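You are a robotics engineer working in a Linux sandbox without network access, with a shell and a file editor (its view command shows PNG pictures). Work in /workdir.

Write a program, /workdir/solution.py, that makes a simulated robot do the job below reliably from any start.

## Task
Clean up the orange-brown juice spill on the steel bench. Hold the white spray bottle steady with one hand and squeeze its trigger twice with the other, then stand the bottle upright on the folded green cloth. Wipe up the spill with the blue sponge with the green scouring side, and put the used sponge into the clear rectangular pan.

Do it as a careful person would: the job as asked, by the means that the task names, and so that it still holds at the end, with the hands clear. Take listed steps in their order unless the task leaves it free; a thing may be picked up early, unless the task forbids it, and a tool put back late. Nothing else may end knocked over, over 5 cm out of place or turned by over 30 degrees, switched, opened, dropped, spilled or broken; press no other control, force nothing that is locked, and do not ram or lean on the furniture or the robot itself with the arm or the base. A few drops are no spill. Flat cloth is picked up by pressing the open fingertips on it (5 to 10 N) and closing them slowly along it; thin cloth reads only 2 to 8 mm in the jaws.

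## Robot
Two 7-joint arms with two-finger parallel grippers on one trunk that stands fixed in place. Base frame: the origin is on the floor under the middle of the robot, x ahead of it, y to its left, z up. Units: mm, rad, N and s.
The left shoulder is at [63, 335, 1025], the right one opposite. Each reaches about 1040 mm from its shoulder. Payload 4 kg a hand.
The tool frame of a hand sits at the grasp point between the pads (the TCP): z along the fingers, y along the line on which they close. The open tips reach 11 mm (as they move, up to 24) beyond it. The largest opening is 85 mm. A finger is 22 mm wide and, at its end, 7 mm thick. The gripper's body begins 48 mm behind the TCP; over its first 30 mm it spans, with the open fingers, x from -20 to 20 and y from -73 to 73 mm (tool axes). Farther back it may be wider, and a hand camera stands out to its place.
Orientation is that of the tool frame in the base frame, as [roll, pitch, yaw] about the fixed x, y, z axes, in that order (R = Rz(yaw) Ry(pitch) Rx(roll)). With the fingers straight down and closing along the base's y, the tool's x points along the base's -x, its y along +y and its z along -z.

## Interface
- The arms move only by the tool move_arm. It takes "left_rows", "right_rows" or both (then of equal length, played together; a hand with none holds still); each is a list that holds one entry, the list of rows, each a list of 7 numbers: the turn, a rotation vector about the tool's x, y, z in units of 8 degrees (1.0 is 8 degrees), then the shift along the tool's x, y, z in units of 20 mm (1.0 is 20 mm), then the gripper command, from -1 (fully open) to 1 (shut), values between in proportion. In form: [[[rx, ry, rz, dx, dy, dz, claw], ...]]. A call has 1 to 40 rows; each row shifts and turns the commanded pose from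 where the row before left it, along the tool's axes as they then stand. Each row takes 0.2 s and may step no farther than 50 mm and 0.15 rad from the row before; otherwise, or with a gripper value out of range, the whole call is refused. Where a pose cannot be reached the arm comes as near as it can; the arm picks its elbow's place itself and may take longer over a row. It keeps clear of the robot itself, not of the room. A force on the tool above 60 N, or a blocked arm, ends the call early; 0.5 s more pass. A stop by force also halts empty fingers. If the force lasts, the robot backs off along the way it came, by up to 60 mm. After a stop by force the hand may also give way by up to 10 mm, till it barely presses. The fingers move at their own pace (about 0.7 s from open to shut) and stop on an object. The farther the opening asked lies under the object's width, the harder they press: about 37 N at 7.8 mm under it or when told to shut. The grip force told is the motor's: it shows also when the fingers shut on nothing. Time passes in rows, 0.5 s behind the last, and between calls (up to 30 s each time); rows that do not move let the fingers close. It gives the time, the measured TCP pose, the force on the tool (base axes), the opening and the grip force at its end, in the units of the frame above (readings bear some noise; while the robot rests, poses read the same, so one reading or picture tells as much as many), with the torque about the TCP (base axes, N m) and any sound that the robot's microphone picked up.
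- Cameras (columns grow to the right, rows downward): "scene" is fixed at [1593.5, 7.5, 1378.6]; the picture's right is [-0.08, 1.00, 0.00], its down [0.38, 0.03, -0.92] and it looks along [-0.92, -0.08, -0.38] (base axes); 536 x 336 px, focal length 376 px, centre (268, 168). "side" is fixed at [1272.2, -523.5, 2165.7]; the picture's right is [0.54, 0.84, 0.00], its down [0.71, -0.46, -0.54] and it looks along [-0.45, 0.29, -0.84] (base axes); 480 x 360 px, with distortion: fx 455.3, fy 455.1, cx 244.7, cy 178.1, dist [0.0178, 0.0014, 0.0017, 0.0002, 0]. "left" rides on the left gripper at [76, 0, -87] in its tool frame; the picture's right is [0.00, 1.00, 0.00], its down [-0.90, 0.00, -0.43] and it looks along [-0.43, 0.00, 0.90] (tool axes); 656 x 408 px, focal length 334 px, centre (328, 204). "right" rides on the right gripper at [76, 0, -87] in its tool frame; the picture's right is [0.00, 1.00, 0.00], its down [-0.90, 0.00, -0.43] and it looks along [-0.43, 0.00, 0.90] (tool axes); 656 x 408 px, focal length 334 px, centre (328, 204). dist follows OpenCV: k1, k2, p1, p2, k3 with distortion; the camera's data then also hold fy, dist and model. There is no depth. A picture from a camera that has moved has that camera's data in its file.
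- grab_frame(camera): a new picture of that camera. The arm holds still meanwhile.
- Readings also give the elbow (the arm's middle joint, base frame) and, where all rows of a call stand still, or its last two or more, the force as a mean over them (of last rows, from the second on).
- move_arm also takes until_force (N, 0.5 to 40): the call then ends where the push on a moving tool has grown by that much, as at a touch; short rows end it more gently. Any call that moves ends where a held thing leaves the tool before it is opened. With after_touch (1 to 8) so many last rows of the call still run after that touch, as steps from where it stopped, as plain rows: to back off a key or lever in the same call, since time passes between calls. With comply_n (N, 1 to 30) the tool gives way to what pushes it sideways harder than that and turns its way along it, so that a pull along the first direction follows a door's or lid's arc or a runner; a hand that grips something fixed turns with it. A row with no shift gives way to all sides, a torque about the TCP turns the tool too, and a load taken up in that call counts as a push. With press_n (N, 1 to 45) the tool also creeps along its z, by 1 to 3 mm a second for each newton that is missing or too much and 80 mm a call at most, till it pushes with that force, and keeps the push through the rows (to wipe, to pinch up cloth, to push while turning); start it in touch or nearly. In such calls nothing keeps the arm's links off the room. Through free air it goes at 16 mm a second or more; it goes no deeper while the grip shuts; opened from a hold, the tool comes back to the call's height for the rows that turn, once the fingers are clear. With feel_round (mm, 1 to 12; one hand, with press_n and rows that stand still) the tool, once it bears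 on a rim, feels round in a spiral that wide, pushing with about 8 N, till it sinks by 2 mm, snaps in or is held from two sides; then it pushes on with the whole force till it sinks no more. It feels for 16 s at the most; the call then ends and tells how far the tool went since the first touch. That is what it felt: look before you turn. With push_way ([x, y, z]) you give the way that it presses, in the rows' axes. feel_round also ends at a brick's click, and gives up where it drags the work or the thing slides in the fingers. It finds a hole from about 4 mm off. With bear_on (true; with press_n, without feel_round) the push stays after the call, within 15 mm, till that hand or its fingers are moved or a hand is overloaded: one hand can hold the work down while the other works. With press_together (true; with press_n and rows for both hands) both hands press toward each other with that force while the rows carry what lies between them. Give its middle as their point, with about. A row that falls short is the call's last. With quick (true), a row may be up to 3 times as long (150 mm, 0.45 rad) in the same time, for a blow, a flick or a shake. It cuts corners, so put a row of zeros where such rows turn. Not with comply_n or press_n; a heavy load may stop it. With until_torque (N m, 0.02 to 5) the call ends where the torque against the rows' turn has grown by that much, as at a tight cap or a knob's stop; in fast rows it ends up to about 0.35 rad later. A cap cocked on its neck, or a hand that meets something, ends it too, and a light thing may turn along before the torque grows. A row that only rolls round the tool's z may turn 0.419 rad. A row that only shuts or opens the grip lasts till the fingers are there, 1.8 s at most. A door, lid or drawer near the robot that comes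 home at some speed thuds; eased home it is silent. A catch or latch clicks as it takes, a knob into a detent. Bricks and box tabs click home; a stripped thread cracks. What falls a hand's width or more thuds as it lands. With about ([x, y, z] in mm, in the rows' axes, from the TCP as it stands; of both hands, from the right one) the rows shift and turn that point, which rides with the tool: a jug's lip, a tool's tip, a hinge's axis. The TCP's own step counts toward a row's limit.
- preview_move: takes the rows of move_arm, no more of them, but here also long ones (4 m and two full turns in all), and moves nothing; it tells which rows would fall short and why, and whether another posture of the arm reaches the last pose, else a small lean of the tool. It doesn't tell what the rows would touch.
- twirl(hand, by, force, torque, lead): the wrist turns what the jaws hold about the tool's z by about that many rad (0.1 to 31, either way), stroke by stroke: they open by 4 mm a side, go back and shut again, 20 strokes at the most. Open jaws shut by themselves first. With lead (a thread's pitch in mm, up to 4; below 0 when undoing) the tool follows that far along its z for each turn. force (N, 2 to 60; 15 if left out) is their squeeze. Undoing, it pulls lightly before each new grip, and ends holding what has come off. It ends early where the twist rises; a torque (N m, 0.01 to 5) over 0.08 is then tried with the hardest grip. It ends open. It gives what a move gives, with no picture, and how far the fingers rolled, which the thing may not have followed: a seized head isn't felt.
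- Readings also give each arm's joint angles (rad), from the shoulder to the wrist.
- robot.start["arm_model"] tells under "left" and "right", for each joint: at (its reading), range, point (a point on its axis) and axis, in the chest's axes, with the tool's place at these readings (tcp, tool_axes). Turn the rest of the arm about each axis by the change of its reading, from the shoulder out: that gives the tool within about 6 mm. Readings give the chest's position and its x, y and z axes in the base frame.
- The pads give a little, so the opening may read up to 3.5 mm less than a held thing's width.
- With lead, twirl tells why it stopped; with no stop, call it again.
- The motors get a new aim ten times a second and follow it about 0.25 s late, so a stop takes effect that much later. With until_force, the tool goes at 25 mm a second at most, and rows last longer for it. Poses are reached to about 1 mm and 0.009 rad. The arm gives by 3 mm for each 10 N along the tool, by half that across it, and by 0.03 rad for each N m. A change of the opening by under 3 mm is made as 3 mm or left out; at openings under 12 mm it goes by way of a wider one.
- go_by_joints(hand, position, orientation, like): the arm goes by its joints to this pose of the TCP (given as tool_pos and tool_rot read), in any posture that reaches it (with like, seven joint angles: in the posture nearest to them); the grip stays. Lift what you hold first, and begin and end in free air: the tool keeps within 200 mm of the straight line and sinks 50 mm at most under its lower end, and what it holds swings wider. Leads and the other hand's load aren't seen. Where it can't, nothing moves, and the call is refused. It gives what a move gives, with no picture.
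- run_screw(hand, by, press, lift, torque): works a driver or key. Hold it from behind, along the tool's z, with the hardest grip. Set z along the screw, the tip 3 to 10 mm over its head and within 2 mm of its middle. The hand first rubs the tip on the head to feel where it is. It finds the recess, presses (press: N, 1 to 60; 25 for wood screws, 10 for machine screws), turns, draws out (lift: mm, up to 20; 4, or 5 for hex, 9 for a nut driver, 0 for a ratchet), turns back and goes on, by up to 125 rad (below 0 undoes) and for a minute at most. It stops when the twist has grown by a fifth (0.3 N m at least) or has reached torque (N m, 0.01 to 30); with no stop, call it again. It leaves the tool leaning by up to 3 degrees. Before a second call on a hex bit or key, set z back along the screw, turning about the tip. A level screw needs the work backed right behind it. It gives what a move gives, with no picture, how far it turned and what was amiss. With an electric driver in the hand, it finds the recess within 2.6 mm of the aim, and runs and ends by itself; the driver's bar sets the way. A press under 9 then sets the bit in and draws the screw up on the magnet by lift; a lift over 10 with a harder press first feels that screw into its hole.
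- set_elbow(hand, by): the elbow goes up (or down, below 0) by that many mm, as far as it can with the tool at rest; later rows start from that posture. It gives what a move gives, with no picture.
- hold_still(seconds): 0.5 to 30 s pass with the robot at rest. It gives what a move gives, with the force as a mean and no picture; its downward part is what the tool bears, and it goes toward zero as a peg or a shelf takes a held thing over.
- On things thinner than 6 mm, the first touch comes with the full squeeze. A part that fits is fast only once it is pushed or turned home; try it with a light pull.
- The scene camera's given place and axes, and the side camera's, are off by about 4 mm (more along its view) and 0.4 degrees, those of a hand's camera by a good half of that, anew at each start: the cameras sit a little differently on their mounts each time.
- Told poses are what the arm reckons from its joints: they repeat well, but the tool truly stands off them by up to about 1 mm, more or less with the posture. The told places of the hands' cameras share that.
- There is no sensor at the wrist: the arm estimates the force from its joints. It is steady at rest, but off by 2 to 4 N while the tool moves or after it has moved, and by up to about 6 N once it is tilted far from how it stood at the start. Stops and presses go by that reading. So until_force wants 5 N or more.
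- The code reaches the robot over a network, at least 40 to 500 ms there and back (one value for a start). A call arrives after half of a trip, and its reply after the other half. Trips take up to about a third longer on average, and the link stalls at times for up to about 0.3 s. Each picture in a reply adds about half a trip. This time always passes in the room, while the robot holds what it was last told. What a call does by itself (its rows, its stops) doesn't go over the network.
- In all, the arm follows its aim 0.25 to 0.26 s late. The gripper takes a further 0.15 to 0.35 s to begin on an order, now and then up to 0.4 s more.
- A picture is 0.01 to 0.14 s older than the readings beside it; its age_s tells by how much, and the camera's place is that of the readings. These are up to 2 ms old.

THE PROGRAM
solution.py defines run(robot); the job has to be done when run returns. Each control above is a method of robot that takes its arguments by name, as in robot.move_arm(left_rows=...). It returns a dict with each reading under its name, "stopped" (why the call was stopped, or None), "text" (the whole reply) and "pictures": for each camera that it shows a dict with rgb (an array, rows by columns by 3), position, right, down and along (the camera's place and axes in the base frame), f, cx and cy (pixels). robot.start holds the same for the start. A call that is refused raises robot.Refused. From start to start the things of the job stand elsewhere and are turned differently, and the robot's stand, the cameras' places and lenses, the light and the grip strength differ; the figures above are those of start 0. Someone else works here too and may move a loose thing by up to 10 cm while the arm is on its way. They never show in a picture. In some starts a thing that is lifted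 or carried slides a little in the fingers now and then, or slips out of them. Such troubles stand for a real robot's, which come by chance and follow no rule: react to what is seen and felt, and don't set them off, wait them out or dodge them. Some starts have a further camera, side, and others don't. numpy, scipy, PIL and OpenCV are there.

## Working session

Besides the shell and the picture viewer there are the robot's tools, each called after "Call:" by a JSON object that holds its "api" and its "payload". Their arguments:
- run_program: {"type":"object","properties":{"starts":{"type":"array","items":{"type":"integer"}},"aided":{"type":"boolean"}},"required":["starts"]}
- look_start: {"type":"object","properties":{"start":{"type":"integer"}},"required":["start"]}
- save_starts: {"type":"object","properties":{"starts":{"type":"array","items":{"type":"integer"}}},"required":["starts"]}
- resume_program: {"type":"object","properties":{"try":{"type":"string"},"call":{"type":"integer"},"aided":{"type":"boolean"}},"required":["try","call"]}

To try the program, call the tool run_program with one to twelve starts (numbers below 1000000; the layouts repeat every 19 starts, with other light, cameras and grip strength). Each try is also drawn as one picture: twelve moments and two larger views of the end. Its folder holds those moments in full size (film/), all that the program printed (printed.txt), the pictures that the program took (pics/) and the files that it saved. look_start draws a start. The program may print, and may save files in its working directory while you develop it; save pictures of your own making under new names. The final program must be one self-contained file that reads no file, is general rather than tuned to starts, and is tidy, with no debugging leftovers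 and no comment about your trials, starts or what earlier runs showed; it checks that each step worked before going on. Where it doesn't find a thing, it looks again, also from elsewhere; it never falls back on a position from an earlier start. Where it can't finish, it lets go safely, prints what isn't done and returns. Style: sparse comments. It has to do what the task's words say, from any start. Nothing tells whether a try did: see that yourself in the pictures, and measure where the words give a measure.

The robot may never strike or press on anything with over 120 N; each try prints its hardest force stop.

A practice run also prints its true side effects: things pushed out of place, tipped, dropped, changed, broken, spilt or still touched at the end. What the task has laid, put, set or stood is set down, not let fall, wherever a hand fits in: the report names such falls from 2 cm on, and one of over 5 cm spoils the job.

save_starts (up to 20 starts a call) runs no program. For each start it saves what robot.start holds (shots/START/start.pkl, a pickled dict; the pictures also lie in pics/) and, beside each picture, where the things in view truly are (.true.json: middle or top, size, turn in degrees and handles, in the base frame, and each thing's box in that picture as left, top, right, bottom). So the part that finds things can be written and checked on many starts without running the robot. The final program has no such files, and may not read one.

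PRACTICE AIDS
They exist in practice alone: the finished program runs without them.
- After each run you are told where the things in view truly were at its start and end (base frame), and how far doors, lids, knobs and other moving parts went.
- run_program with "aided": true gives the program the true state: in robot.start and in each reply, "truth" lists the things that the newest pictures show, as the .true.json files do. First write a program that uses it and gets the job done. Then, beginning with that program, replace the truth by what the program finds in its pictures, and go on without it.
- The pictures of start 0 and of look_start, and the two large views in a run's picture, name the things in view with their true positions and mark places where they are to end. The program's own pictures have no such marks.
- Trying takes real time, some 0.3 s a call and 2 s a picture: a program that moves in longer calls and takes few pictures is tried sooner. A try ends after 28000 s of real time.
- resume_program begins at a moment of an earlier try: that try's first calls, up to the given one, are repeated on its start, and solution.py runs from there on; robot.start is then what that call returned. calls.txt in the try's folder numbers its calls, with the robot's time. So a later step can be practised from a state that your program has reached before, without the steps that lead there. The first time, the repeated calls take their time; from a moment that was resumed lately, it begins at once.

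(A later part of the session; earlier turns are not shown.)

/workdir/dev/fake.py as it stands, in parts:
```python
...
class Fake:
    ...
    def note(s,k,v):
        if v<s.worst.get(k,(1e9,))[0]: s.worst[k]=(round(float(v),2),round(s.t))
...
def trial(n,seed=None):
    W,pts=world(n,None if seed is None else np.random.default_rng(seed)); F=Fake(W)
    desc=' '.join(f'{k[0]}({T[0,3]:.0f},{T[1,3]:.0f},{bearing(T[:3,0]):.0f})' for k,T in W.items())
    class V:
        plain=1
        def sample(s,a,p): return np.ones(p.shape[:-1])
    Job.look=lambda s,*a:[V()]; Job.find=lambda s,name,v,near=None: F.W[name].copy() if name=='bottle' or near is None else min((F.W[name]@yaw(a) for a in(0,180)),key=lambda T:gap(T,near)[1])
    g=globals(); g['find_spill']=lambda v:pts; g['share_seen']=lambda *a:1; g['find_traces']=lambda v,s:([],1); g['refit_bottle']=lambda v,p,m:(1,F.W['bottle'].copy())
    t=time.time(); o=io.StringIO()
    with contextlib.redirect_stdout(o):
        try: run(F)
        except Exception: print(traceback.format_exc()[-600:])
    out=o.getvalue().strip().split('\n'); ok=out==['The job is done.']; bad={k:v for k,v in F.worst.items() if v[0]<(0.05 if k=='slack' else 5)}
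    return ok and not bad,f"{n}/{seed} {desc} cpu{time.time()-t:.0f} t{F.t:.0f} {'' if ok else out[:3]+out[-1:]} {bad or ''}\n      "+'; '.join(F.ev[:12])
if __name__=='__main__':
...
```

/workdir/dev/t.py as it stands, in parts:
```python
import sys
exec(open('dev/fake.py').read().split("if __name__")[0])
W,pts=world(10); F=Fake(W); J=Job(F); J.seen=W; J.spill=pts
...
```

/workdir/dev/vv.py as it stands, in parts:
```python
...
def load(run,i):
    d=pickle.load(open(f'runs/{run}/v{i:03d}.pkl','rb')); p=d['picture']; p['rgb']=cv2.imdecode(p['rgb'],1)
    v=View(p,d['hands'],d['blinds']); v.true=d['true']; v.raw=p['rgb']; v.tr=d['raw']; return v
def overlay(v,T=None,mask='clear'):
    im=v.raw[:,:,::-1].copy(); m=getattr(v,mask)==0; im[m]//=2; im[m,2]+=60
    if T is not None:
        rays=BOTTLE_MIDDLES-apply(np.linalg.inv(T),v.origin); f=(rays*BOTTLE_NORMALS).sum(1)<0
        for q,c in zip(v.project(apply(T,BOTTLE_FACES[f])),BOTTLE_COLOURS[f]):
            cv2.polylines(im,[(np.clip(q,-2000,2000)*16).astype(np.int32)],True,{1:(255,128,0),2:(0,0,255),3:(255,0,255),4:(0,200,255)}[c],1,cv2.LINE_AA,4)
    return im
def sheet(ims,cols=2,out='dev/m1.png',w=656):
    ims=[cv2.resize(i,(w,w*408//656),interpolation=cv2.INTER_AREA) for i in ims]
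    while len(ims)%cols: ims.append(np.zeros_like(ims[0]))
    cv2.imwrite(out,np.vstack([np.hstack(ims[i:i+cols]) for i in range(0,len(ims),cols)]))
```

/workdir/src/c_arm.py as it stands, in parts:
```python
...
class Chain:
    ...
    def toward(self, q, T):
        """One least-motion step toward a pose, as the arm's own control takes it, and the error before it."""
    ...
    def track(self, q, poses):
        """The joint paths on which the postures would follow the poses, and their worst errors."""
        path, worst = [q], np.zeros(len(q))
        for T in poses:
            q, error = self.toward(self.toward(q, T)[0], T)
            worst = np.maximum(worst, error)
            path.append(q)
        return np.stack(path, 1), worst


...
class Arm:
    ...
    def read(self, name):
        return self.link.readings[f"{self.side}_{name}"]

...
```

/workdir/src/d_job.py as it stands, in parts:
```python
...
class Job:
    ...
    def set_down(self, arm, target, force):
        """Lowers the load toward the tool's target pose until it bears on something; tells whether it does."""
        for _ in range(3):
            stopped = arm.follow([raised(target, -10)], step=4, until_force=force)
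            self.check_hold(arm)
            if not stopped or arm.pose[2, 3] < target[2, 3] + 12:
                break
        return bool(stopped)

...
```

```bash
cd /workdir && python3 - <<'E'
exec(open('/dev/stdin').read()) if 0 else None
open('dev/ed.py','w').write('''
def sub(path, old, new, count=1):
    s=open(path).read()
    assert s.count(old)>=1, (path, old[:60])
    open(path,'w').write(s.replace(old,new) if count==0 else s.replace(old,new,count))
def between(path, a, b, new):
    s=open(path).read(); i=s.index(a); j=s.index(b,i)
    open(path,'w').write(s[:i]+new+s[j:])
a='src/a_geom.py'; b='src/b_vision.py'; c='src/c_arm.py'; d='src/d_job.py'
''')
exec(open('dev/ed.py').read())
sub(c,'''            q, error = self.toward(self.toward(q, T)[0], T)
''','''            for _ in range(3):
                q, error = self.toward(q, T)
''')
sub('dev/fake.py',"    t=time.time(); o=io.StringIO()","""    for nm in('plan_spraying','plan_turning'):
        if not hasattr(Job,'_'+nm): setattr(Job,'_'+nm,getattr(Job,nm))
        def f(s,nm=nm):
            r=getattr(s,'_'+nm)(); p=r[1] if nm=='plan_turning' else r; F.ev.append(nm[5]+(f'{p.cost:.1f}'+('' if p.note.lift else 'SLIDE') if p else '-')); return r
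        setattr(Job,nm,f)
    t=time.time(); o=io.StringIO()""")
sub('dev/fake.py','F.ev[:12]','F.ev[:16]')
E
python3 dev/fake.py 10 7 18 3 8 9 | cut -c1-330; ./build.sh dev/spy.py
```

```text
10/None b(905,-2,67) s(709,83,147) c(735,324,-89) p(731,-378,118) cpu5 t188  
      s-; t14.7SLIDE; r takes bottle h67; put bottle [781.  -58.  796.7] 0; s3.0; l takes bottle h0; put bottle [735. 324. 818.] -45; skew-15 cant-0 lean34; r takes sponge h-18; put sponge [ 731.  -378.   809.4] -10
7/None b(669,151,-106) s(788,-56,-145) c(723,428,-139) p(694,-447,177) cpu4 t165  
      s-; t1.5; r takes bottle h74; put bottle [664. 130. 798.] -90; s0.9; l takes bottle h-90; put bottle [723.  428.  817.3] -45; skew-0 cant0 lean27; r takes sponge h35; put sponge [ 694.  -447.   805.6] 50
18/None b(702,43,-109) s(711,-89,-165) c(673,318,-112) p(718,-555,148) cpu3 t160  
      s-; t1.1; r takes bottle h71; put bottle [688.  50. 798.] -90; s0.8; l takes bottle h-90; put bottle [673. 318. 818.] -60; skew0 cant0 lean27; r takes sponge h15; put sponge [ 718.  -555.   805.6] 20
3/None b(649,229,6) s(704,71,157) c(671,434,-165) p(749,-336,-88) cpu5 t193  
      s-; t2.8; r takes bottle h6; put bottle [649. 229. 798.] 30; s4.2; l takes bottle h30; put bottle [671.  434.  817.3] -45; skew-0 cant-0 lean34; r takes sponge h-23; put sponge [ 749.  -336.   809.4] 40
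8/None b(586,164,-6) s(757,-74,-103) c(684,352,89) p(643,-420,-72) cpu8 t198  
      s-; t2.6; r takes bottle h-6; put bottle [670. 130. 798.] 15; s3.6; l takes bottle h15; put bottle [684. 352. 818.] -45; skew0 cant0 lean34; r takes sponge h77; put sponge [ 643.  -420.   809.4] -20
9/None b(590,172,21) s(621,-8,117) c(657,541,53) p(650,-383,-108) cpu9 t189  
      s-; t1.6; r takes bottle h21; put bottle [630. 177. 798.] 30; s4.7; l takes bottle h30; put bottle [657. 541. 818.] -45; skew8 cant0 lean20; r takes sponge h109; put sponge [ 650.  -383.   801.8] 20
6 of 6
```

Call:
{"api": "run_program", "payload": {"starts": [1,13,0], "aided": true}}

```text
start 1: the program ran to its end; ended at 573 s after 229 calls; force stops 0; side effects: sponge was laid on the spill, not wiped over it; picture: runs/012_start1/film.png
truly, at the start (base frame, mm): spray bottle middle [676.0, 152.0, 935.0], turned 92.0 degrees; spray bottle trigger middle [678.0, 116.0, 1025.0], turned to -0.0 degrees (shut 0.0, open 20.0); folded cleaning cloth middle [772.0, 398.0, 810.0], turned 176.0 degrees; sponge middle [659.0, -231.0, 816.0]; returns pan middle [749.0, -454.0, 850.0], turned -111.0 degrees
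truly, at the end (base frame, mm): spray bottle middle [768.0, 358.0, 955.0], turned 134.0 degrees; spray bottle trigger middle [793.0, 332.0, 1045.0], turned to -0.0 degrees (shut 0.0, open 20.0); folded cleaning cloth middle [772.0, 398.0, 810.0], turned 176.0 degrees; sponge middle [659.0, -231.0, 816.0]; returns pan middle [749.0, -454.0, 850.0], turned -111.0 degrees
truly, parts that move: spray bottle trigger turns from 0 (shut) to 20 (open) degrees: -0 at the start, -0 to 20 on the way, -0 at the end; thermometer button slides from 0 (shut) to 3 (open) mm: -0 at the start, -0 to -0 on the way, -0 at the end; sealer switch turns from -22 (shut) to 22 (open) degrees: -22 at the start, -22 to -22 on the way, -22 at the end
Trouble: the cloth is not where it was.
Trouble: the bottle is not where it was.
Trouble: the sponge is out of reach.
Trouble: the sponge is out of reach.
Trouble: the sponge is out of reach.
Trouble: the sponge is out of reach.
Trouble: the sponge is out of reach.
Trouble: the sponge is out of reach.
Trouble: the sponge is out of reach.
Trouble: the sponge is out of reach.
Trouble: the sponge is out of reach.
Not done: wiping up the spill; putting the sponge into the pan.

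start 13: the program ran to its end; ended at 467 s after 200 calls; force stops 0; side effects: none; picture: runs/012_start13/film.png
truly, at the start (base frame, mm): spray bottle middle [683.0, 76.0, 935.0], turned 161.0 degrees; spray bottle trigger middle [718.0, 64.0, 1025.0], turned to -0.0 degrees (shut 0.0, open 20.0); folded cleaning cloth middle [712.0, 431.0, 810.0], turned -9.0 degrees; sponge middle [626.0, -132.0, 816.0]; returns pan middle [663.0, -397.0, 850.0], turned 25.0 degrees
truly, at the end (base frame, mm): spray bottle middle [714.0, 409.0, 955.0], turned 137.0 degrees; spray bottle trigger middle [741.0, 384.0, 1045.0], turned to -0.0 degrees (shut 0.0, open 20.0); folded cleaning cloth middle [712.0, 431.0, 810.0], turned -9.0 degrees; sponge middle [670.0, -409.0, 820.0]; returns pan middle [667.0, -405.0, 850.0], turned 25.0 degrees
truly, parts that move: spray bottle trigger turns from 0 (shut) to 20 (open) degrees: -0 at the start, -0 to 20 on the way, -0 at the end; thermometer button slides from 0 (shut) to 3 (open) mm: -0 at the start, -0 to -0 on the way, -0 at the end; sealer switch turns from -22 (shut) to 22 (open) degrees: -22 at the start, -22 to -22 on the way, -22 at the end; printer switch turns from -22 (shut) to 22 (open) degrees: -22 at the start, -22 to -22 on the way, -22 at the end; print button slides from 0 (shut) to 3 (open) mm: -0 at the start, -0 to -0 on the way, -0 at the end; deli scale tare button slides from 0 (shut) to 2 (open) mm: -0 at the start, -0 to -0 on the way, -0 at the end
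Trouble: the pan is not where it was.
Trouble: the spill is out of reach.
Trouble: the spill is out of reach.
The job is done.

start 0: the program ran to its end; ended at 527 s after 299 calls; force stops 0; side effects: none; picture: runs/012_start0/film.png
truly, at the start (base frame, mm): spray bottle middle [619.0, 17.0, 935.0], turned 74.0 degrees; spray bottle trigger middle [609.0, -18.0, 1025.0], turned to -0.0 degrees (shut 0.0, open 20.0); folded cleaning cloth middle [713.0, 416.0, 810.0], turned -141.0 degrees; sponge middle [662.0, 171.0, 816.0]; returns pan middle [672.0, -497.0, 850.0], turned -33.0 degrees
truly, at the end (base frame, mm): spray bottle middle [713.0, 403.0, 955.0], turned 133.0 degrees; spray bottle trigger middle [739.0, 376.0, 1045.0], turned to -0.0 degrees (shut 0.0, open 20.0); folded cleaning cloth middle [713.0, 416.0, 810.0], turned -141.0 degrees; sponge middle [670.0, -496.0, 820.0]; returns pan middle [672.0, -497.0, 850.0], turned -33.0 degrees
truly, parts that move: spray bottle trigger turns from 0 (shut) to 20 (open) degrees: -0 at the start, -0 to 20 on the way, -0 at the end; thermometer button slides from 0 (shut) to 3 (open) mm: -0 at the start, -0 to -0 on the way, -0 at the end; sealer switch turns from -22 (shut) to 22 (open) degrees: -22 at the start, -22 to -22 on the way, -22 at the end; printer switch turns from -22 (shut) to 22 (open) degrees: -22 at the start, -22 to -22 on the way, -22 at the end; deli scale tare button slides from 0 (shut) to 2 (open) mm: -0 at the start, -0 to -0 on the way, -0 at the end; print button slides from 0 (shut) to 3 (open) mm: -0 at the start, -0 to -0 on the way, -0 at the end
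Trouble: the pan is not where it was.
Trouble: the pan is not where it was.
Trouble: the pan is not where it was.
Trouble: the pan is not where it was.
Trouble: the pan is not where it was.
Trouble: the pan is not where it was.
The job is done.
```

```bash
cd /workdir && sed -n '/> spray/,$p' runs/012_start1/log.txt | cut -c1-190 | grep -v " go [lr] " | head -120
```

```text
> spray
  23 t55.7 mo16 l [682 170 959] F[  0   0 -10] w56.4 g39.6 | bottle [695.0, 125.0, 982.0] y105.0 t45 lev1474 
  24 t57.5 mo1 r [ 470 -380 1200] F[-1  1 -4] w85.3 g0.1 
  !! refused go_by_joints was refused: it found no way there; nothing moved
    SEE refit_bottle bottle v[8] q0.60 at [669.7 217.  884.7] -75 err 0.4 -0.2 (0.0s)
  32 t74.0 mo5 r [ 623   50 1022] F[-2 -1  0] w85.3 g0.1 
    SEE refit_bottle bottle v[9] q0.68 at [669.5 217.8 885.8] -75 err 0.8 -0.2 (0.0s)
  34 t76.8 mo8 r [ 708   73 1021] F[-2  0  0] w85.3 g0.0 
> squeeze
  35 t81.5 mo12 r [ 706   76 1023] F[-4  4  2] w48.1 g37.9 | bottle [696.0, 123.0, 981.0] y106.0 t45 heard: click 
  36 t83.7 mo1 r [ 705   77 1023] F[-2  0 -1] w75.7 g0.0 | bottle [694.0, 125.0, 982.0] y105.0 t45 
> squeeze
  37 t88.5 mo12 r [ 702   80 1024] F[-4  2  0] w46.3 g37.6 heard: click 
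  38 t90.0 mo1 r [ 704   77 1023] F[-1  0 -1] w76.4 g0.1 | bottle [694.0, 126.0, 983.0] y105.0 t43 
  39 t91.0 mo1 r [ 704   77 1022] F[-1 -1 -1] w85.3 g0.0 
  40 t93.0 mo7 r [ 621   49 1022] F[ 0 -1 -1] w85.3 g0.0 
  41 t93.8 mo1 r [ 618   53 1022] F[-2  0  0] w85.3 g0.0 
  42 t95.1 mo3 r [ 541   32 1022] F[-2  0  0] w85.3 g0.1 
    SEE refit_bottle bottle v[10] q0.62 at [669.2 216.  883.1] -75 err 0.7 -0.4 (0.0s)
> stand_bottle
  46 t106.7 mo11 l [666 231 944] F[ 0 -1 -9] w56.4 g39.1 | bottle [670.0, 215.0, 993.0] y105.0 t1 lev1305 
    SEE find_slab cloth v[11] q0.19 at [744. 317. 800.] 72 err 85.7 -14.0 (0.2s)
PRINT Trouble: the cloth is not where it was.
> free_hands
  50 t113.3 mo1 l [666 231 944] F[ 0 -1 -9] w56.4 g39.7 lev1304 
> shift_to left
  51 t114.9 mo4 l [723 232 943] F[-1 -1 -9] w56.4 g39.2 | bottle [728.0, 215.0, 992.0] y105.0 t1 lev1474 
> set_down left
  52 t119.1 mo17 l [723 233 886] F[ 1  0 -5] w56.4 g40.5 | bottle [728.0, 217.0, 935.0] y105.0 t0 lev1492 stopped in row 17 (left hand): the force on the tool changed by as much as was asked
> let_go left
  53 t120.4 mo1 l [723 232 886] F[ 1 -2 -1] w84.8 g0.0 lev1493 
  54 t123.8 mo14 l [ 689  362 1048] F[ 0 -2 -1] w84.8 g0.1 
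    SEE refit_bottle bottle v[12, 13] q0.36 at [726.1 215.  800. ] -78 err 3.5 -3.1 (0.1s)
    SEE refit_bottle bottle v[12, 13] q0.35 at [726.1 216.  800. ] -77 err 2.5 -2.1 (0.0s)
> survey
  57 t128.4 mo15 l [ 649  280 1200] F[ 1  0 -2] w84.8 g0.1 
  58 t130.2 mo1 l [ 649  280 1200] F[ 1  0 -2] w0.0 g23.6 
  62 t143.3 mo1 r [ 650 -280 1200] F[ 0 -1  0] w0.0 g20.9 
  65 t147.4 mo12 l [ 472  381 1200] F[ 1  0 -1] w0.0 g24.1 
  66 t150.4 mo12 r [ 469 -379 1200] F[-1  0 -2] w0.0 g21.4 
    SEE find_bottle bottle v[14, 15, 16, 17] q0.39 at [726. 219. 800.] -73 err 0.8 2.0 (1.3s)
    SEE find_slab sponge v[14, 15, 16, 17] q0.61 at [ 656. -233.  800.] 84 err 3.6 0.4 (0.3s)
    SEE find_slab cloth v[14, 15, 16, 17] q0.66 at [768. 396. 800.] 84 err 4.5 -2.0 (0.4s)
    SEE find_pan pan v[14, 15, 16, 17] q0.44 at [ 748. -456.  800.] 69 err 2.2 0.0 (1.4s)
> plan_spraying
   plan cost 0.5
  69 t156.0 mo4 r [ 470 -381 1200] F[-1  0 -2] w0.0 g21.3 
> take left bottle
  70 t157.6 mo1 l [ 471  381 1200] F[ 0 -1 -1] w85.3 g0.1 
    SEE refit_bottle bottle v[18, 19] q0.39 at [727. 214. 800.] -77 err 4.5 -2.0 (0.1s)
    SEE refit_bottle bottle v[14, 15, 16, 17, 18, 19] q0.34 at [726.5 219.  800. ] -74 err 0.6 1.0 (0.2s)
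  74 t164.2 mo10 l [696 326 910] F[-1 -1  0] w85.3 g0.1 
    SEE refit_bottle bottle v[20, 21] q0.43 at [726.5 217.  800. ] -78 err 1.5 -3.0 (0.1s)
    SEE refit_bottle bottle v[14, 15, 16, 17, 18, 19, 20, 21] q0.35 at [726.  218.5 800. ] -74 err 0.6 1.0 (0.3s)
  77 t167.2 mo7 l [723 232 886] F[-2  0 -1] w85.3 g0.0 
  78 t169.2 mo1 l [723 232 886] F[-1  0  0] w56.4 g38.9 
  79 t170.4 mo3 l [723 232 935] F[-1 -2 -8] w56.4 g39.1 | bottle [727.0, 216.0, 984.0] y105.0 t1 lev1515 
> stand_bottle
  80 t171.3 mo1 l [722 234 941] F[ 0 -1 -9] w56.4 g39.2 | bottle [726.0, 219.0, 990.0] y106.0 t1 lev1511 
    SEE find_slab cloth v[22] q0.29 at [766. 359. 800.] 84 err 39.5 -2.0 (0.2s)
  82 t174.0 mo8 l [756 368 936] F[  0  -1 -10] w56.4 g39.2 | bottle [767.0, 357.0, 984.0] y135.0 t0 lev1439 
    SEE find_slab cloth v[23] q0.45 at [765. 365. 800.] 86 err 33.7 -0.5 (0.2s)
> set_down left
  84 t177.3 mo11 l [757 370 906] F[-1 -1 -5] w56.4 g39.6 | bottle [768.0, 358.0, 955.0] y134.0 t0 lev1455 stopped in row 11 (left hand): the force on the tool changed by as much as was asked
> let_go left
  85 t179.2 mo1 l [757 369 906] F[ 0  1 -2] w84.8 g0.1 lev1455 
  86 t182.7 mo14 l [ 660  465 1063] F[ 0 -2 -2] w84.8 g0.1 
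    SEE refit_bottle bottle v[24, 25] q0.01 at [766.7 355.5 820. ] -48 err 3.6 -2.0 (0.1s)
    SEE find_bottle bottle v[24, 25] q-0.02 at [766.2 356.5 820. ] -49 err 2.7 -3.0 (0.5s)
PRINT Trouble: the bottle is not where it was.
> free_hands
  89 t184.8 mo1 l [ 660  465 1063] F[ 1 -2 -2] w84.8 g0.1 
  90 t187.6 mo11 l [ 585  540 1162] F[-1 -1 -3] w84.8 g0.1 
> survey
  91 t191.6 mo12 l [ 649  280 1199] F[ 1  1 -2] w84.8 g0.1 
  92 t194.0 mo1 l [ 650  280 1199] F[ 0  0 -1] w0.0 g31.8 
  93 t197.8 mo14 r [ 650 -280 1201] F[-1 -1  0] w0.0 g21.1 
  96 t201.8 mo12 l [ 469  380 1201] F[ 0 -2 -2] w0.0 g31.9 
  97 t204.8 mo12 r [ 470 -380 1200] F[-1  1 -2] w0.0 g20.9 
    SEE find_bottle bottle v[26, 27, 28, 29] q0.34 at [768.  359.5 820. ] -45 err 1.1 0.5 (1.3s)
    SEE find_slab sponge v[26, 27, 28, 29] q0.64 at [795. 441. 800.] -2 err 685.6 -85.1 (0.4s)
    SEE find_slab cloth v[26, 27, 28, 29] q0.45 at [767. 395. 800.] 86 err 5.8 -0.5 (0.4s)
    SEE find_pan pan v[26, 27, 28, 29] q0.43 at [ 747. -455.  800.] 70 err 2.2 1.5 (1.4s)
  100 t211.6 mo9 l [ 500  230 1250] F[ 0  0 -3] w0.0 g31.6 
    SEE find_slab cloth v[26, 27, 28, 29, 30, 31] q0.48 at [770. 391. 800.] -2 err 7.3 2.5 (0.5s)
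> plan_wiping
   plan cost None
> plan_fetching
   plan cost None
PRINT Trouble: the sponge is out of reach.
> free_hands
> survey
  104 t221.1 mo6 l [ 650  280 1200] F[ 1  0 -2] w0.0 g32.5 
  105 t224.6 mo6 r [ 650 -280 1200] F[-1  0  0] w0.0 g21.0 
    SEE find_bottle bottle v[32, 33, 34, 35] q0.32 at [767.5 359.  820. ] -46 err 0.5 0.0 (1.1s)
    SEE find_slab sponge v[32, 33, 34, 35] q0.63 at [797. 441. 800.] -2 err 686.0 -85.1 (0.3s)
    SEE find_slab cloth v[32, 33, 34, 35] q0.45 at [767. 395. 800.] 86 err 5.8 -0.5 (0.4s)
    SEE find_pan pan v[32, 33, 34, 35] q0.44 at [ 747. -455.  800.] 70 err 2.2 1.5 (1.3s)
    SEE find_slab cloth v[32, 33, 34, 35, 36, 37] q0.48 at [771. 389. 800.] 2 err 9.1 5.5 (0.5s)
> plan_wiping
   plan cost None
> plan_fetching
   plan cost None
PRINT Trouble: the sponge is out of reach.
> free_hands
> survey
  119 t257.7 mo6 l [ 649  280 1200] F[ 0  0 -3] w0.0 g32.4 
  120 t260.1 mo6 r [ 650 -280 1199] F[-1 -1  0] w0.0 g20.8 
    SEE find_bottle bottle v[38, 39, 40, 41] q0.33 at [768.  359.5 820. ] -46 err 1.1 0.0 (1.2s)
    SEE find_slab sponge v[38, 39, 40, 41] q0.63 at [796. 442. 800.] -2 err 686.8 -85.1 (0.4s)
    SEE find_slab cloth v[38, 39, 40, 41] q0.44 at [767. 395. 800.] 86 err 5.8 -0.5 (0.4s)
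    SEE find_pan pan v[38, 39, 40, 41] q0.43 at [ 748. -456.  800.] 69 err 2.2 0.0 (1.5s)
    SEE find_slab cloth v[38, 39, 40, 41, 42, 43] q0.48 at [771. 390. 800.] 2 err 8.1 5.5 (0.5s)
> plan_wiping
   plan cost None
> plan_fetching
   plan cost None
PRINT Trouble: the sponge is out of reach.
> free_hands
> survey
```

```bash
cd /workdir && grep -v " go [lr] " runs/012_start13/log.txt | sed -n '/> stand_bottle/,$p' | cut -c1-170 | grep -v "^  [0-9]* t[0-9.]* mo[0-9]* . .*w\(0.0\|85\)" | head -90; grep -c refused runs/012*/log.txt; grep -h "dq" runs/012*/log.txt | cut -c1-120 | head
```

```text
> stand_bottle
  50 t142.4 mo11 l [696 243 946] F[ 2 -1 -6] w56.5 g41.9 | bottle [699.0, 223.0, 995.0] y98.0 t0 lev1610 
    SEE find_slab cloth v[11] q0.35 at [710. 413. 800.] 80 err 18.1 -1.5 (0.1s)
  52 t146.5 mo10 l [700 422 941] F[-1  0 -7] w56.5 g42.2 | bottle [713.0, 409.0, 989.0] y137.0 t0 lev1463 
    SEE find_slab cloth v[12] q0.53 at [710. 414. 800.] 80 err 17.1 -1.5 (0.1s)
> set_down left
  54 t151.1 mo11 l [701 422 906] F[-1  1  0] w56.5 g41.6 | bottle [714.0, 409.0, 955.0] y137.0 t0 lev1479 stopped in row 11 (left hand): the force on the tool changed by 
> let_go left
    SEE refit_bottle bottle v[13, 14] q0.46 at [710.5 408.6 820. ] -44 err 2.8 -1.4 (0.1s)
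    SEE refit_bottle bottle v[13, 14] q0.45 at [710.5 408.6 820. ] -44 err 2.8 -1.4 (0.0s)
    SEE find_slab cloth v[15, 16] q0.44 at [711. 417. 800.] 80 err 14.0 -1.5 (0.2s)
> plan_wiping
   plan cost 8.6
> take right sponge
    SEE find_slab sponge v[17, 18] q0.78 at [ 622. -134.  800.] 47 err 4.5 -1.2 (0.1s)
    SEE find_slab sponge v[19, 20] q0.81 at [ 622. -133.  800.] 47 err 4.1 -1.2 (0.1s)
  74 t191.8 mo1 r [ 622 -134  836] F[0 1 3] w45.4 g6.0 | sponge [626.0, -130.0, 816.0] yNone tNone 
  75 t193.3 mo3 r [ 622 -134  883] F[ 1  0 -1] w44.6 g4.8 | sponge [626.0, -130.0, 860.0] yNone tNone 
> wipe
    SEE find_pan pan v[21, 22] q0.18 at [ 833. -200.  800.] 90 err 260.2 65.0 (0.3s)
PRINT Trouble: the pan is not where it was.
> free_hands
  79 t198.1 mo1 r [ 622 -134  884] F[ 1  1 -1] w44.6 g4.7 
> shift_to right
  80 t200.3 mo4 r [ 677 -104  884] F[ 0  0 -1] w44.6 g4.6 | sponge [681.0, -99.0, 861.0] yNone tNone 
> set_down right
  81 t204.4 mo16 r [ 677 -104  837] F[1 1 1] w44.6 g5.7 | sponge [681.0, -99.0, 817.0] yNone tNone stopped in row 16 (right hand): the force on the tool changed by as muc
> let_go right
    SEE find_slab sponge v[23, 24] q0.79 at [ 675.7 -101.6  800. ] 47 err 4.6 -0.8 (0.1s)
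> survey
    SEE find_bottle bottle v[25, 26, 27, 28] q0.43 at [713. 412. 820.] -43 err 2.0 -0.0 (1.2s)
    SEE find_slab sponge v[25, 26, 27, 28] q0.57 at [ 677. -101.  800.] 47 err 3.2 -0.8 (0.4s)
    SEE find_slab cloth v[25, 26, 27, 28] q0.47 at [705. 431. 800.] 86 err 7.0 4.5 (0.4s)
    SEE find_pan pan v[25, 26, 27, 28] q0.41 at [ 657. -396.  800.] 26 err 6.1 0.5 (1.6s)
> plan_wiping
   plan cost 8.5
> take right sponge
    SEE find_slab sponge v[29, 30] q0.79 at [ 675. -102.  800.] 47 err 5.4 -0.8 (0.1s)
    SEE find_slab sponge v[31, 32] q0.80 at [ 676. -102.  800.] 47 err 4.5 -0.8 (0.1s)
  108 t265.9 mo1 r [ 676 -102  836] F[-1  0  2] w45.7 g5.9 | sponge [679.0, -98.0, 816.0] yNone tNone 
  109 t267.5 mo3 r [ 676 -102  884] F[0 2 0] w45.4 g3.8 | sponge [680.0, -97.0, 860.0] yNone tNone 
> wipe
    SEE find_pan pan v[33, 34] q0.18 at [ 635. -272.  800.] 6 err 128.1 -19.0 (0.3s)
PRINT Trouble: the spill is out of reach.
> free_hands
  113 t272.6 mo1 r [ 676 -102  884] F[-1  1  0] w45.4 g3.9 
> shift_to right
  114 t274.4 mo4 r [678 -24 883] F[ 0  0 -1] w45.4 g4.8 | sponge [682.0, -20.0, 859.0] yNone tNone 
> set_down right
  115 t278.5 mo15 r [677 -22 836] F[-1  0  0] w45.7 g6.1 | sponge [681.0, -18.0, 816.0] yNone tNone stopped in row 15 (right hand): the force on the tool changed by as mu
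> let_go right
    SEE find_slab sponge v[35, 36] q0.78 at [676.1 -20.7 800. ] 47 err 4.3 -0.8 (0.1s)
> survey
    SEE find_bottle bottle v[37, 38, 39, 40] q0.46 at [712. 412. 820.] -41 err 2.2 2.0 (1.3s)
    SEE find_slab sponge v[37, 38, 39, 40] q0.63 at [677. -21. 800.] 47 err 3.6 -0.8 (0.4s)
    SEE find_slab cloth v[37, 38, 39, 40] q0.47 at [715. 428. 800.] 81 err 4.2 0.0 (0.4s)
    SEE find_pan pan v[37, 38, 39, 40] q0.41 at [ 657. -396.  800.] 26 err 6.1 0.5 (1.5s)
> plan_wiping
   plan cost 8.6
> take right sponge
    SEE find_slab sponge v[41, 42] q0.78 at [676. -21. 800.] 47 err 4.5 -0.8 (0.1s)
    SEE find_slab sponge v[43, 44] q0.81 at [676. -20. 800.] 47 err 4.1 -0.8 (0.1s)
  139 t330.4 mo1 r [676 -20 838] F[ 0 -1  2] w44.3 g5.9 | sponge [679.0, -17.0, 816.0] yNone tNone 
  140 t332.2 mo3 r [677 -21 885] F[-1 -1  0] w43.9 g4.2 | sponge [681.0, -16.0, 859.0] yNone tNone 
> wipe
    SEE find_pan pan v[45, 46] q0.16 at [ 636. -275.  800.] 6 err 125.0 -19.0 (0.4s)
PRINT Trouble: the spill is out of reach.
> free_hands
  144 t337.2 mo1 r [677 -20 885] F[0 0 0] w43.9 g4.6 
> shift_to right
  145 t339.2 mo4 r [756 -23 884] F[0 0 0] w43.9 g4.4 | sponge [760.0, -19.0, 859.0] yNone tNone 
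> set_down right
  146 t343.2 mo16 r [757 -23 840] F[-1  0  1] w43.9 g5.3 | sponge [761.0, -19.0, 817.0] yNone tNone stopped in row 15 (right hand): the force on the tool changed by as mu
> let_go right
    SEE find_slab sponge v[47, 48] q0.79 at [755.5 -21.6 800. ] 47 err 3.9 -0.8 (0.1s)
> survey
    SEE find_bottle bottle v[49, 50, 51, 52] q0.45 at [713. 412. 820.] -42 err 2.0 1.0 (1.3s)
    SEE find_slab sponge v[49, 50, 51, 52] q0.59 at [756. -21. 800.] 48 err 3.2 0.7 (0.4s)
    SEE find_slab cloth v[49, 50, 51, 52] q0.47 at [706. 431. 800.] 86 err 6.0 4.5 (0.4s)
    SEE find_pan pan v[49, 50, 51, 52] q0.41 at [ 662. -409.  800.] 26 err 12.0 0.5 (1.5s)
> plan_wiping
   plan cost 6.1
> take right sponge
    SEE find_slab sponge v[53, 54] q0.78 at [755. -21. 800.] 47 err 4.1 -0.8 (0.1s)
    SEE find_slab sponge v[55, 56] q0.80 at [755. -21. 800.] 47 err 4.1 -0.8 (0.1s)
  170 t393.8 mo1 r [755 -22 837] F[0 0 2] w45.7 g5.1 | sponge [759.0, -17.0, 816.0] yNone tNone 
  171 t395.4 mo3 r [755 -21 884] F[-1  1 -1] w45.7 g4.8 | sponge [760.0, -16.0, 860.0] yNone tNone 
> wipe
    SEE find_pan pan v[57, 58] q0.39 at [ 664. -410.  800.] 27 err 13.0 2.0 (0.4s)
  174 t403.6 mo24 r [ 718 -207  884] F[ 0  0 -1] w45.4 g4.1 | sponge [723.0, -212.0, 860.0] yNone tNone 
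runs/012_start0/log.txt:1
runs/012_start1/log.txt:1
runs/012_start13/log.txt:1
  44 t106.3 go r [ 500  -80 1200] F[-2 -1  1] w84.8 g0.1 dq0.12 
  59 t131.1 go r [ 687   39 1204] F[-2 -2  0] w84.8 g0.1 dq0.05 
  160 t299.7 go r [ 655 -148 1083] F[-1 -2 -1] w85.2 g0.0 dq0.07 
  193 t353.0 go r [ 585 -244 1109] F[-2 -2  1] w84.8 g0.0 dq0.06 
  194 t355.3 go r [ 636 -130 1135] F[ 0 -1  0] w84.8 g0.1 dq0.05 
  228 t410.9 go r [ 616 -177 1092] F[-1 -3  0] w85.2 g0.1 dq0.06 
  229 t415.0 go r [646  70 966] F[-1 -1  0] w85.2 g0.1 dq0.08 
  45 t103.8 go r [ 500  -80 1200] F[-1  1 -2] w85.3 g0.0 dq0.06 
  49 t112.3 go r [ 470 -381 1201] F[-2  1 -4] w85.3 g0.0 dq0.06 
  61 t141.5 go r [ 650 -280 1200] F[ 0 -1  1] w85.3 g0.1 dq0.08 
```

```bash
cd /workdir && cat > dev/t.py <<'E'
import sys
exec(open('dev/vv.py').read())
ims=[]
for a in sys.argv[2:]:
    r,i=a.split(':'); v=load(r if '_' in r else sys.argv[1]+'_start'+r,int(i)); ims.append(overlay(v,None,'bench'))
sheet(ims,3 if len(ims)>4 else 2,w=520 if len(ims)>4 else 656)
E
cp dev/t.py dev/show.py; python3 dev/show.py 012 1:11 1:22 1:23 1:24 1:25 13:21 13:22 13:57 13:58; sed -n '/174 t403/,$p' runs/012_start13/log.txt | cut -c1-170
```

```text
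  174 t403.6 mo24 r [ 718 -207  884] F[ 0  0 -1] w45.4 g4.1 | sponge [723.0, -212.0, 860.0] yNone tNone 
> set_down right
  175 t407.4 mo14 r [ 719 -208  840] F[2 0 2] w45.7 g4.7 | sponge [724.0, -212.0, 817.0] yNone tNone stopped in row 14 (right hand): the force on the tool changed by as m
  176 t415.6 mo36 r [ 737 -225  832] F[ 3 -3  6] w46.1 g6.8 | sponge [743.0, -231.0, 816.0] yNone tNone 
  177 t417.3 mo3 r [ 736 -224  876] F[ 1 -1 -1] w45.7 g4.7 | sponge [741.0, -228.0, 852.0] yNone tNone 
  178 t418.5 mo1 r [ 737 -225  882] F[ 0 -2 -1] w45.7 g4.6 | sponge [742.0, -230.0, 857.0] yNone tNone 
  179 t421.8 mo10 r [ 659 -145  965] F[ 1 -1  0] w45.4 g3.9 | sponge [664.0, -150.0, 941.0] yNone tNone 
    SEE traces [59, 60] 0  seen 1.00
> stow_sponge
    SEE find_pan pan v[61, 62] q0.20 at [ 656. -411.  800.] 114 err 15.7 89.0 (0.4s)
  184 t432.6 mo29 r [ 659 -403  968] F[0 1 0] w45.7 g4.1 | sponge [660.0, -403.0, 943.0] yNone tNone 
    SEE find_pan pan v[63, 64] q0.35 at [ 659. -402.  800.] 26 err 6.4 0.5 (0.3s)
  187 t440.9 mo25 r [ 666 -406  968] F[0 0 0] w45.4 g4.3 | sponge [667.0, -407.0, 943.0] yNone tNone 
    SEE find_pan pan v[65, 66] q0.31 at [ 664. -407.  800.] 24 err 10.0 -1.0 (0.3s)
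  190 t444.1 mo1 r [ 672 -412  969] F[-1  0  0] w45.7 g4.5 | sponge [672.0, -412.0, 944.0] yNone tNone 
> set_down right
  191 t451.7 mo33 r [ 673 -411  841] F[-1  0  4] w45.7 g5.6 | sponge [674.0, -412.0, 821.0] yNone tNone | pan [667.0, -405.0, 850.0] y25.0 t0 
> let_go right
  192 t453.8 mo1 r [ 673 -411  840] F[0 0 0] w65.5 g0.0 | sponge [671.0, -409.0, 820.0] yNone tNone 
  193 t455.7 mo4 r [ 673 -411  883] F[0 1 0] w65.5 g0.1 
  194 t457.6 mo1 r [ 673 -411  883] F[1 1 0] w34.9 g0.1 
  195 t459.9 mo6 r [ 671 -411  968] F[1 0 0] w34.9 g0.1 
  196 t462.9 mo9 r [ 470 -382 1201] F[ 1  1 -1] w34.9 g0.0 
    SEE find_pan pan v[67, 68] q0.51 at [ 663. -403.  800.] 24 err 4.5 -1.0 (0.3s)
    SEE find_slab sponge v[69, 70] q0.63 at [ 667.7 -405.8  800. ] 147 err 3.9 -0.2 (0.1s)
PRINT The job is done.
```

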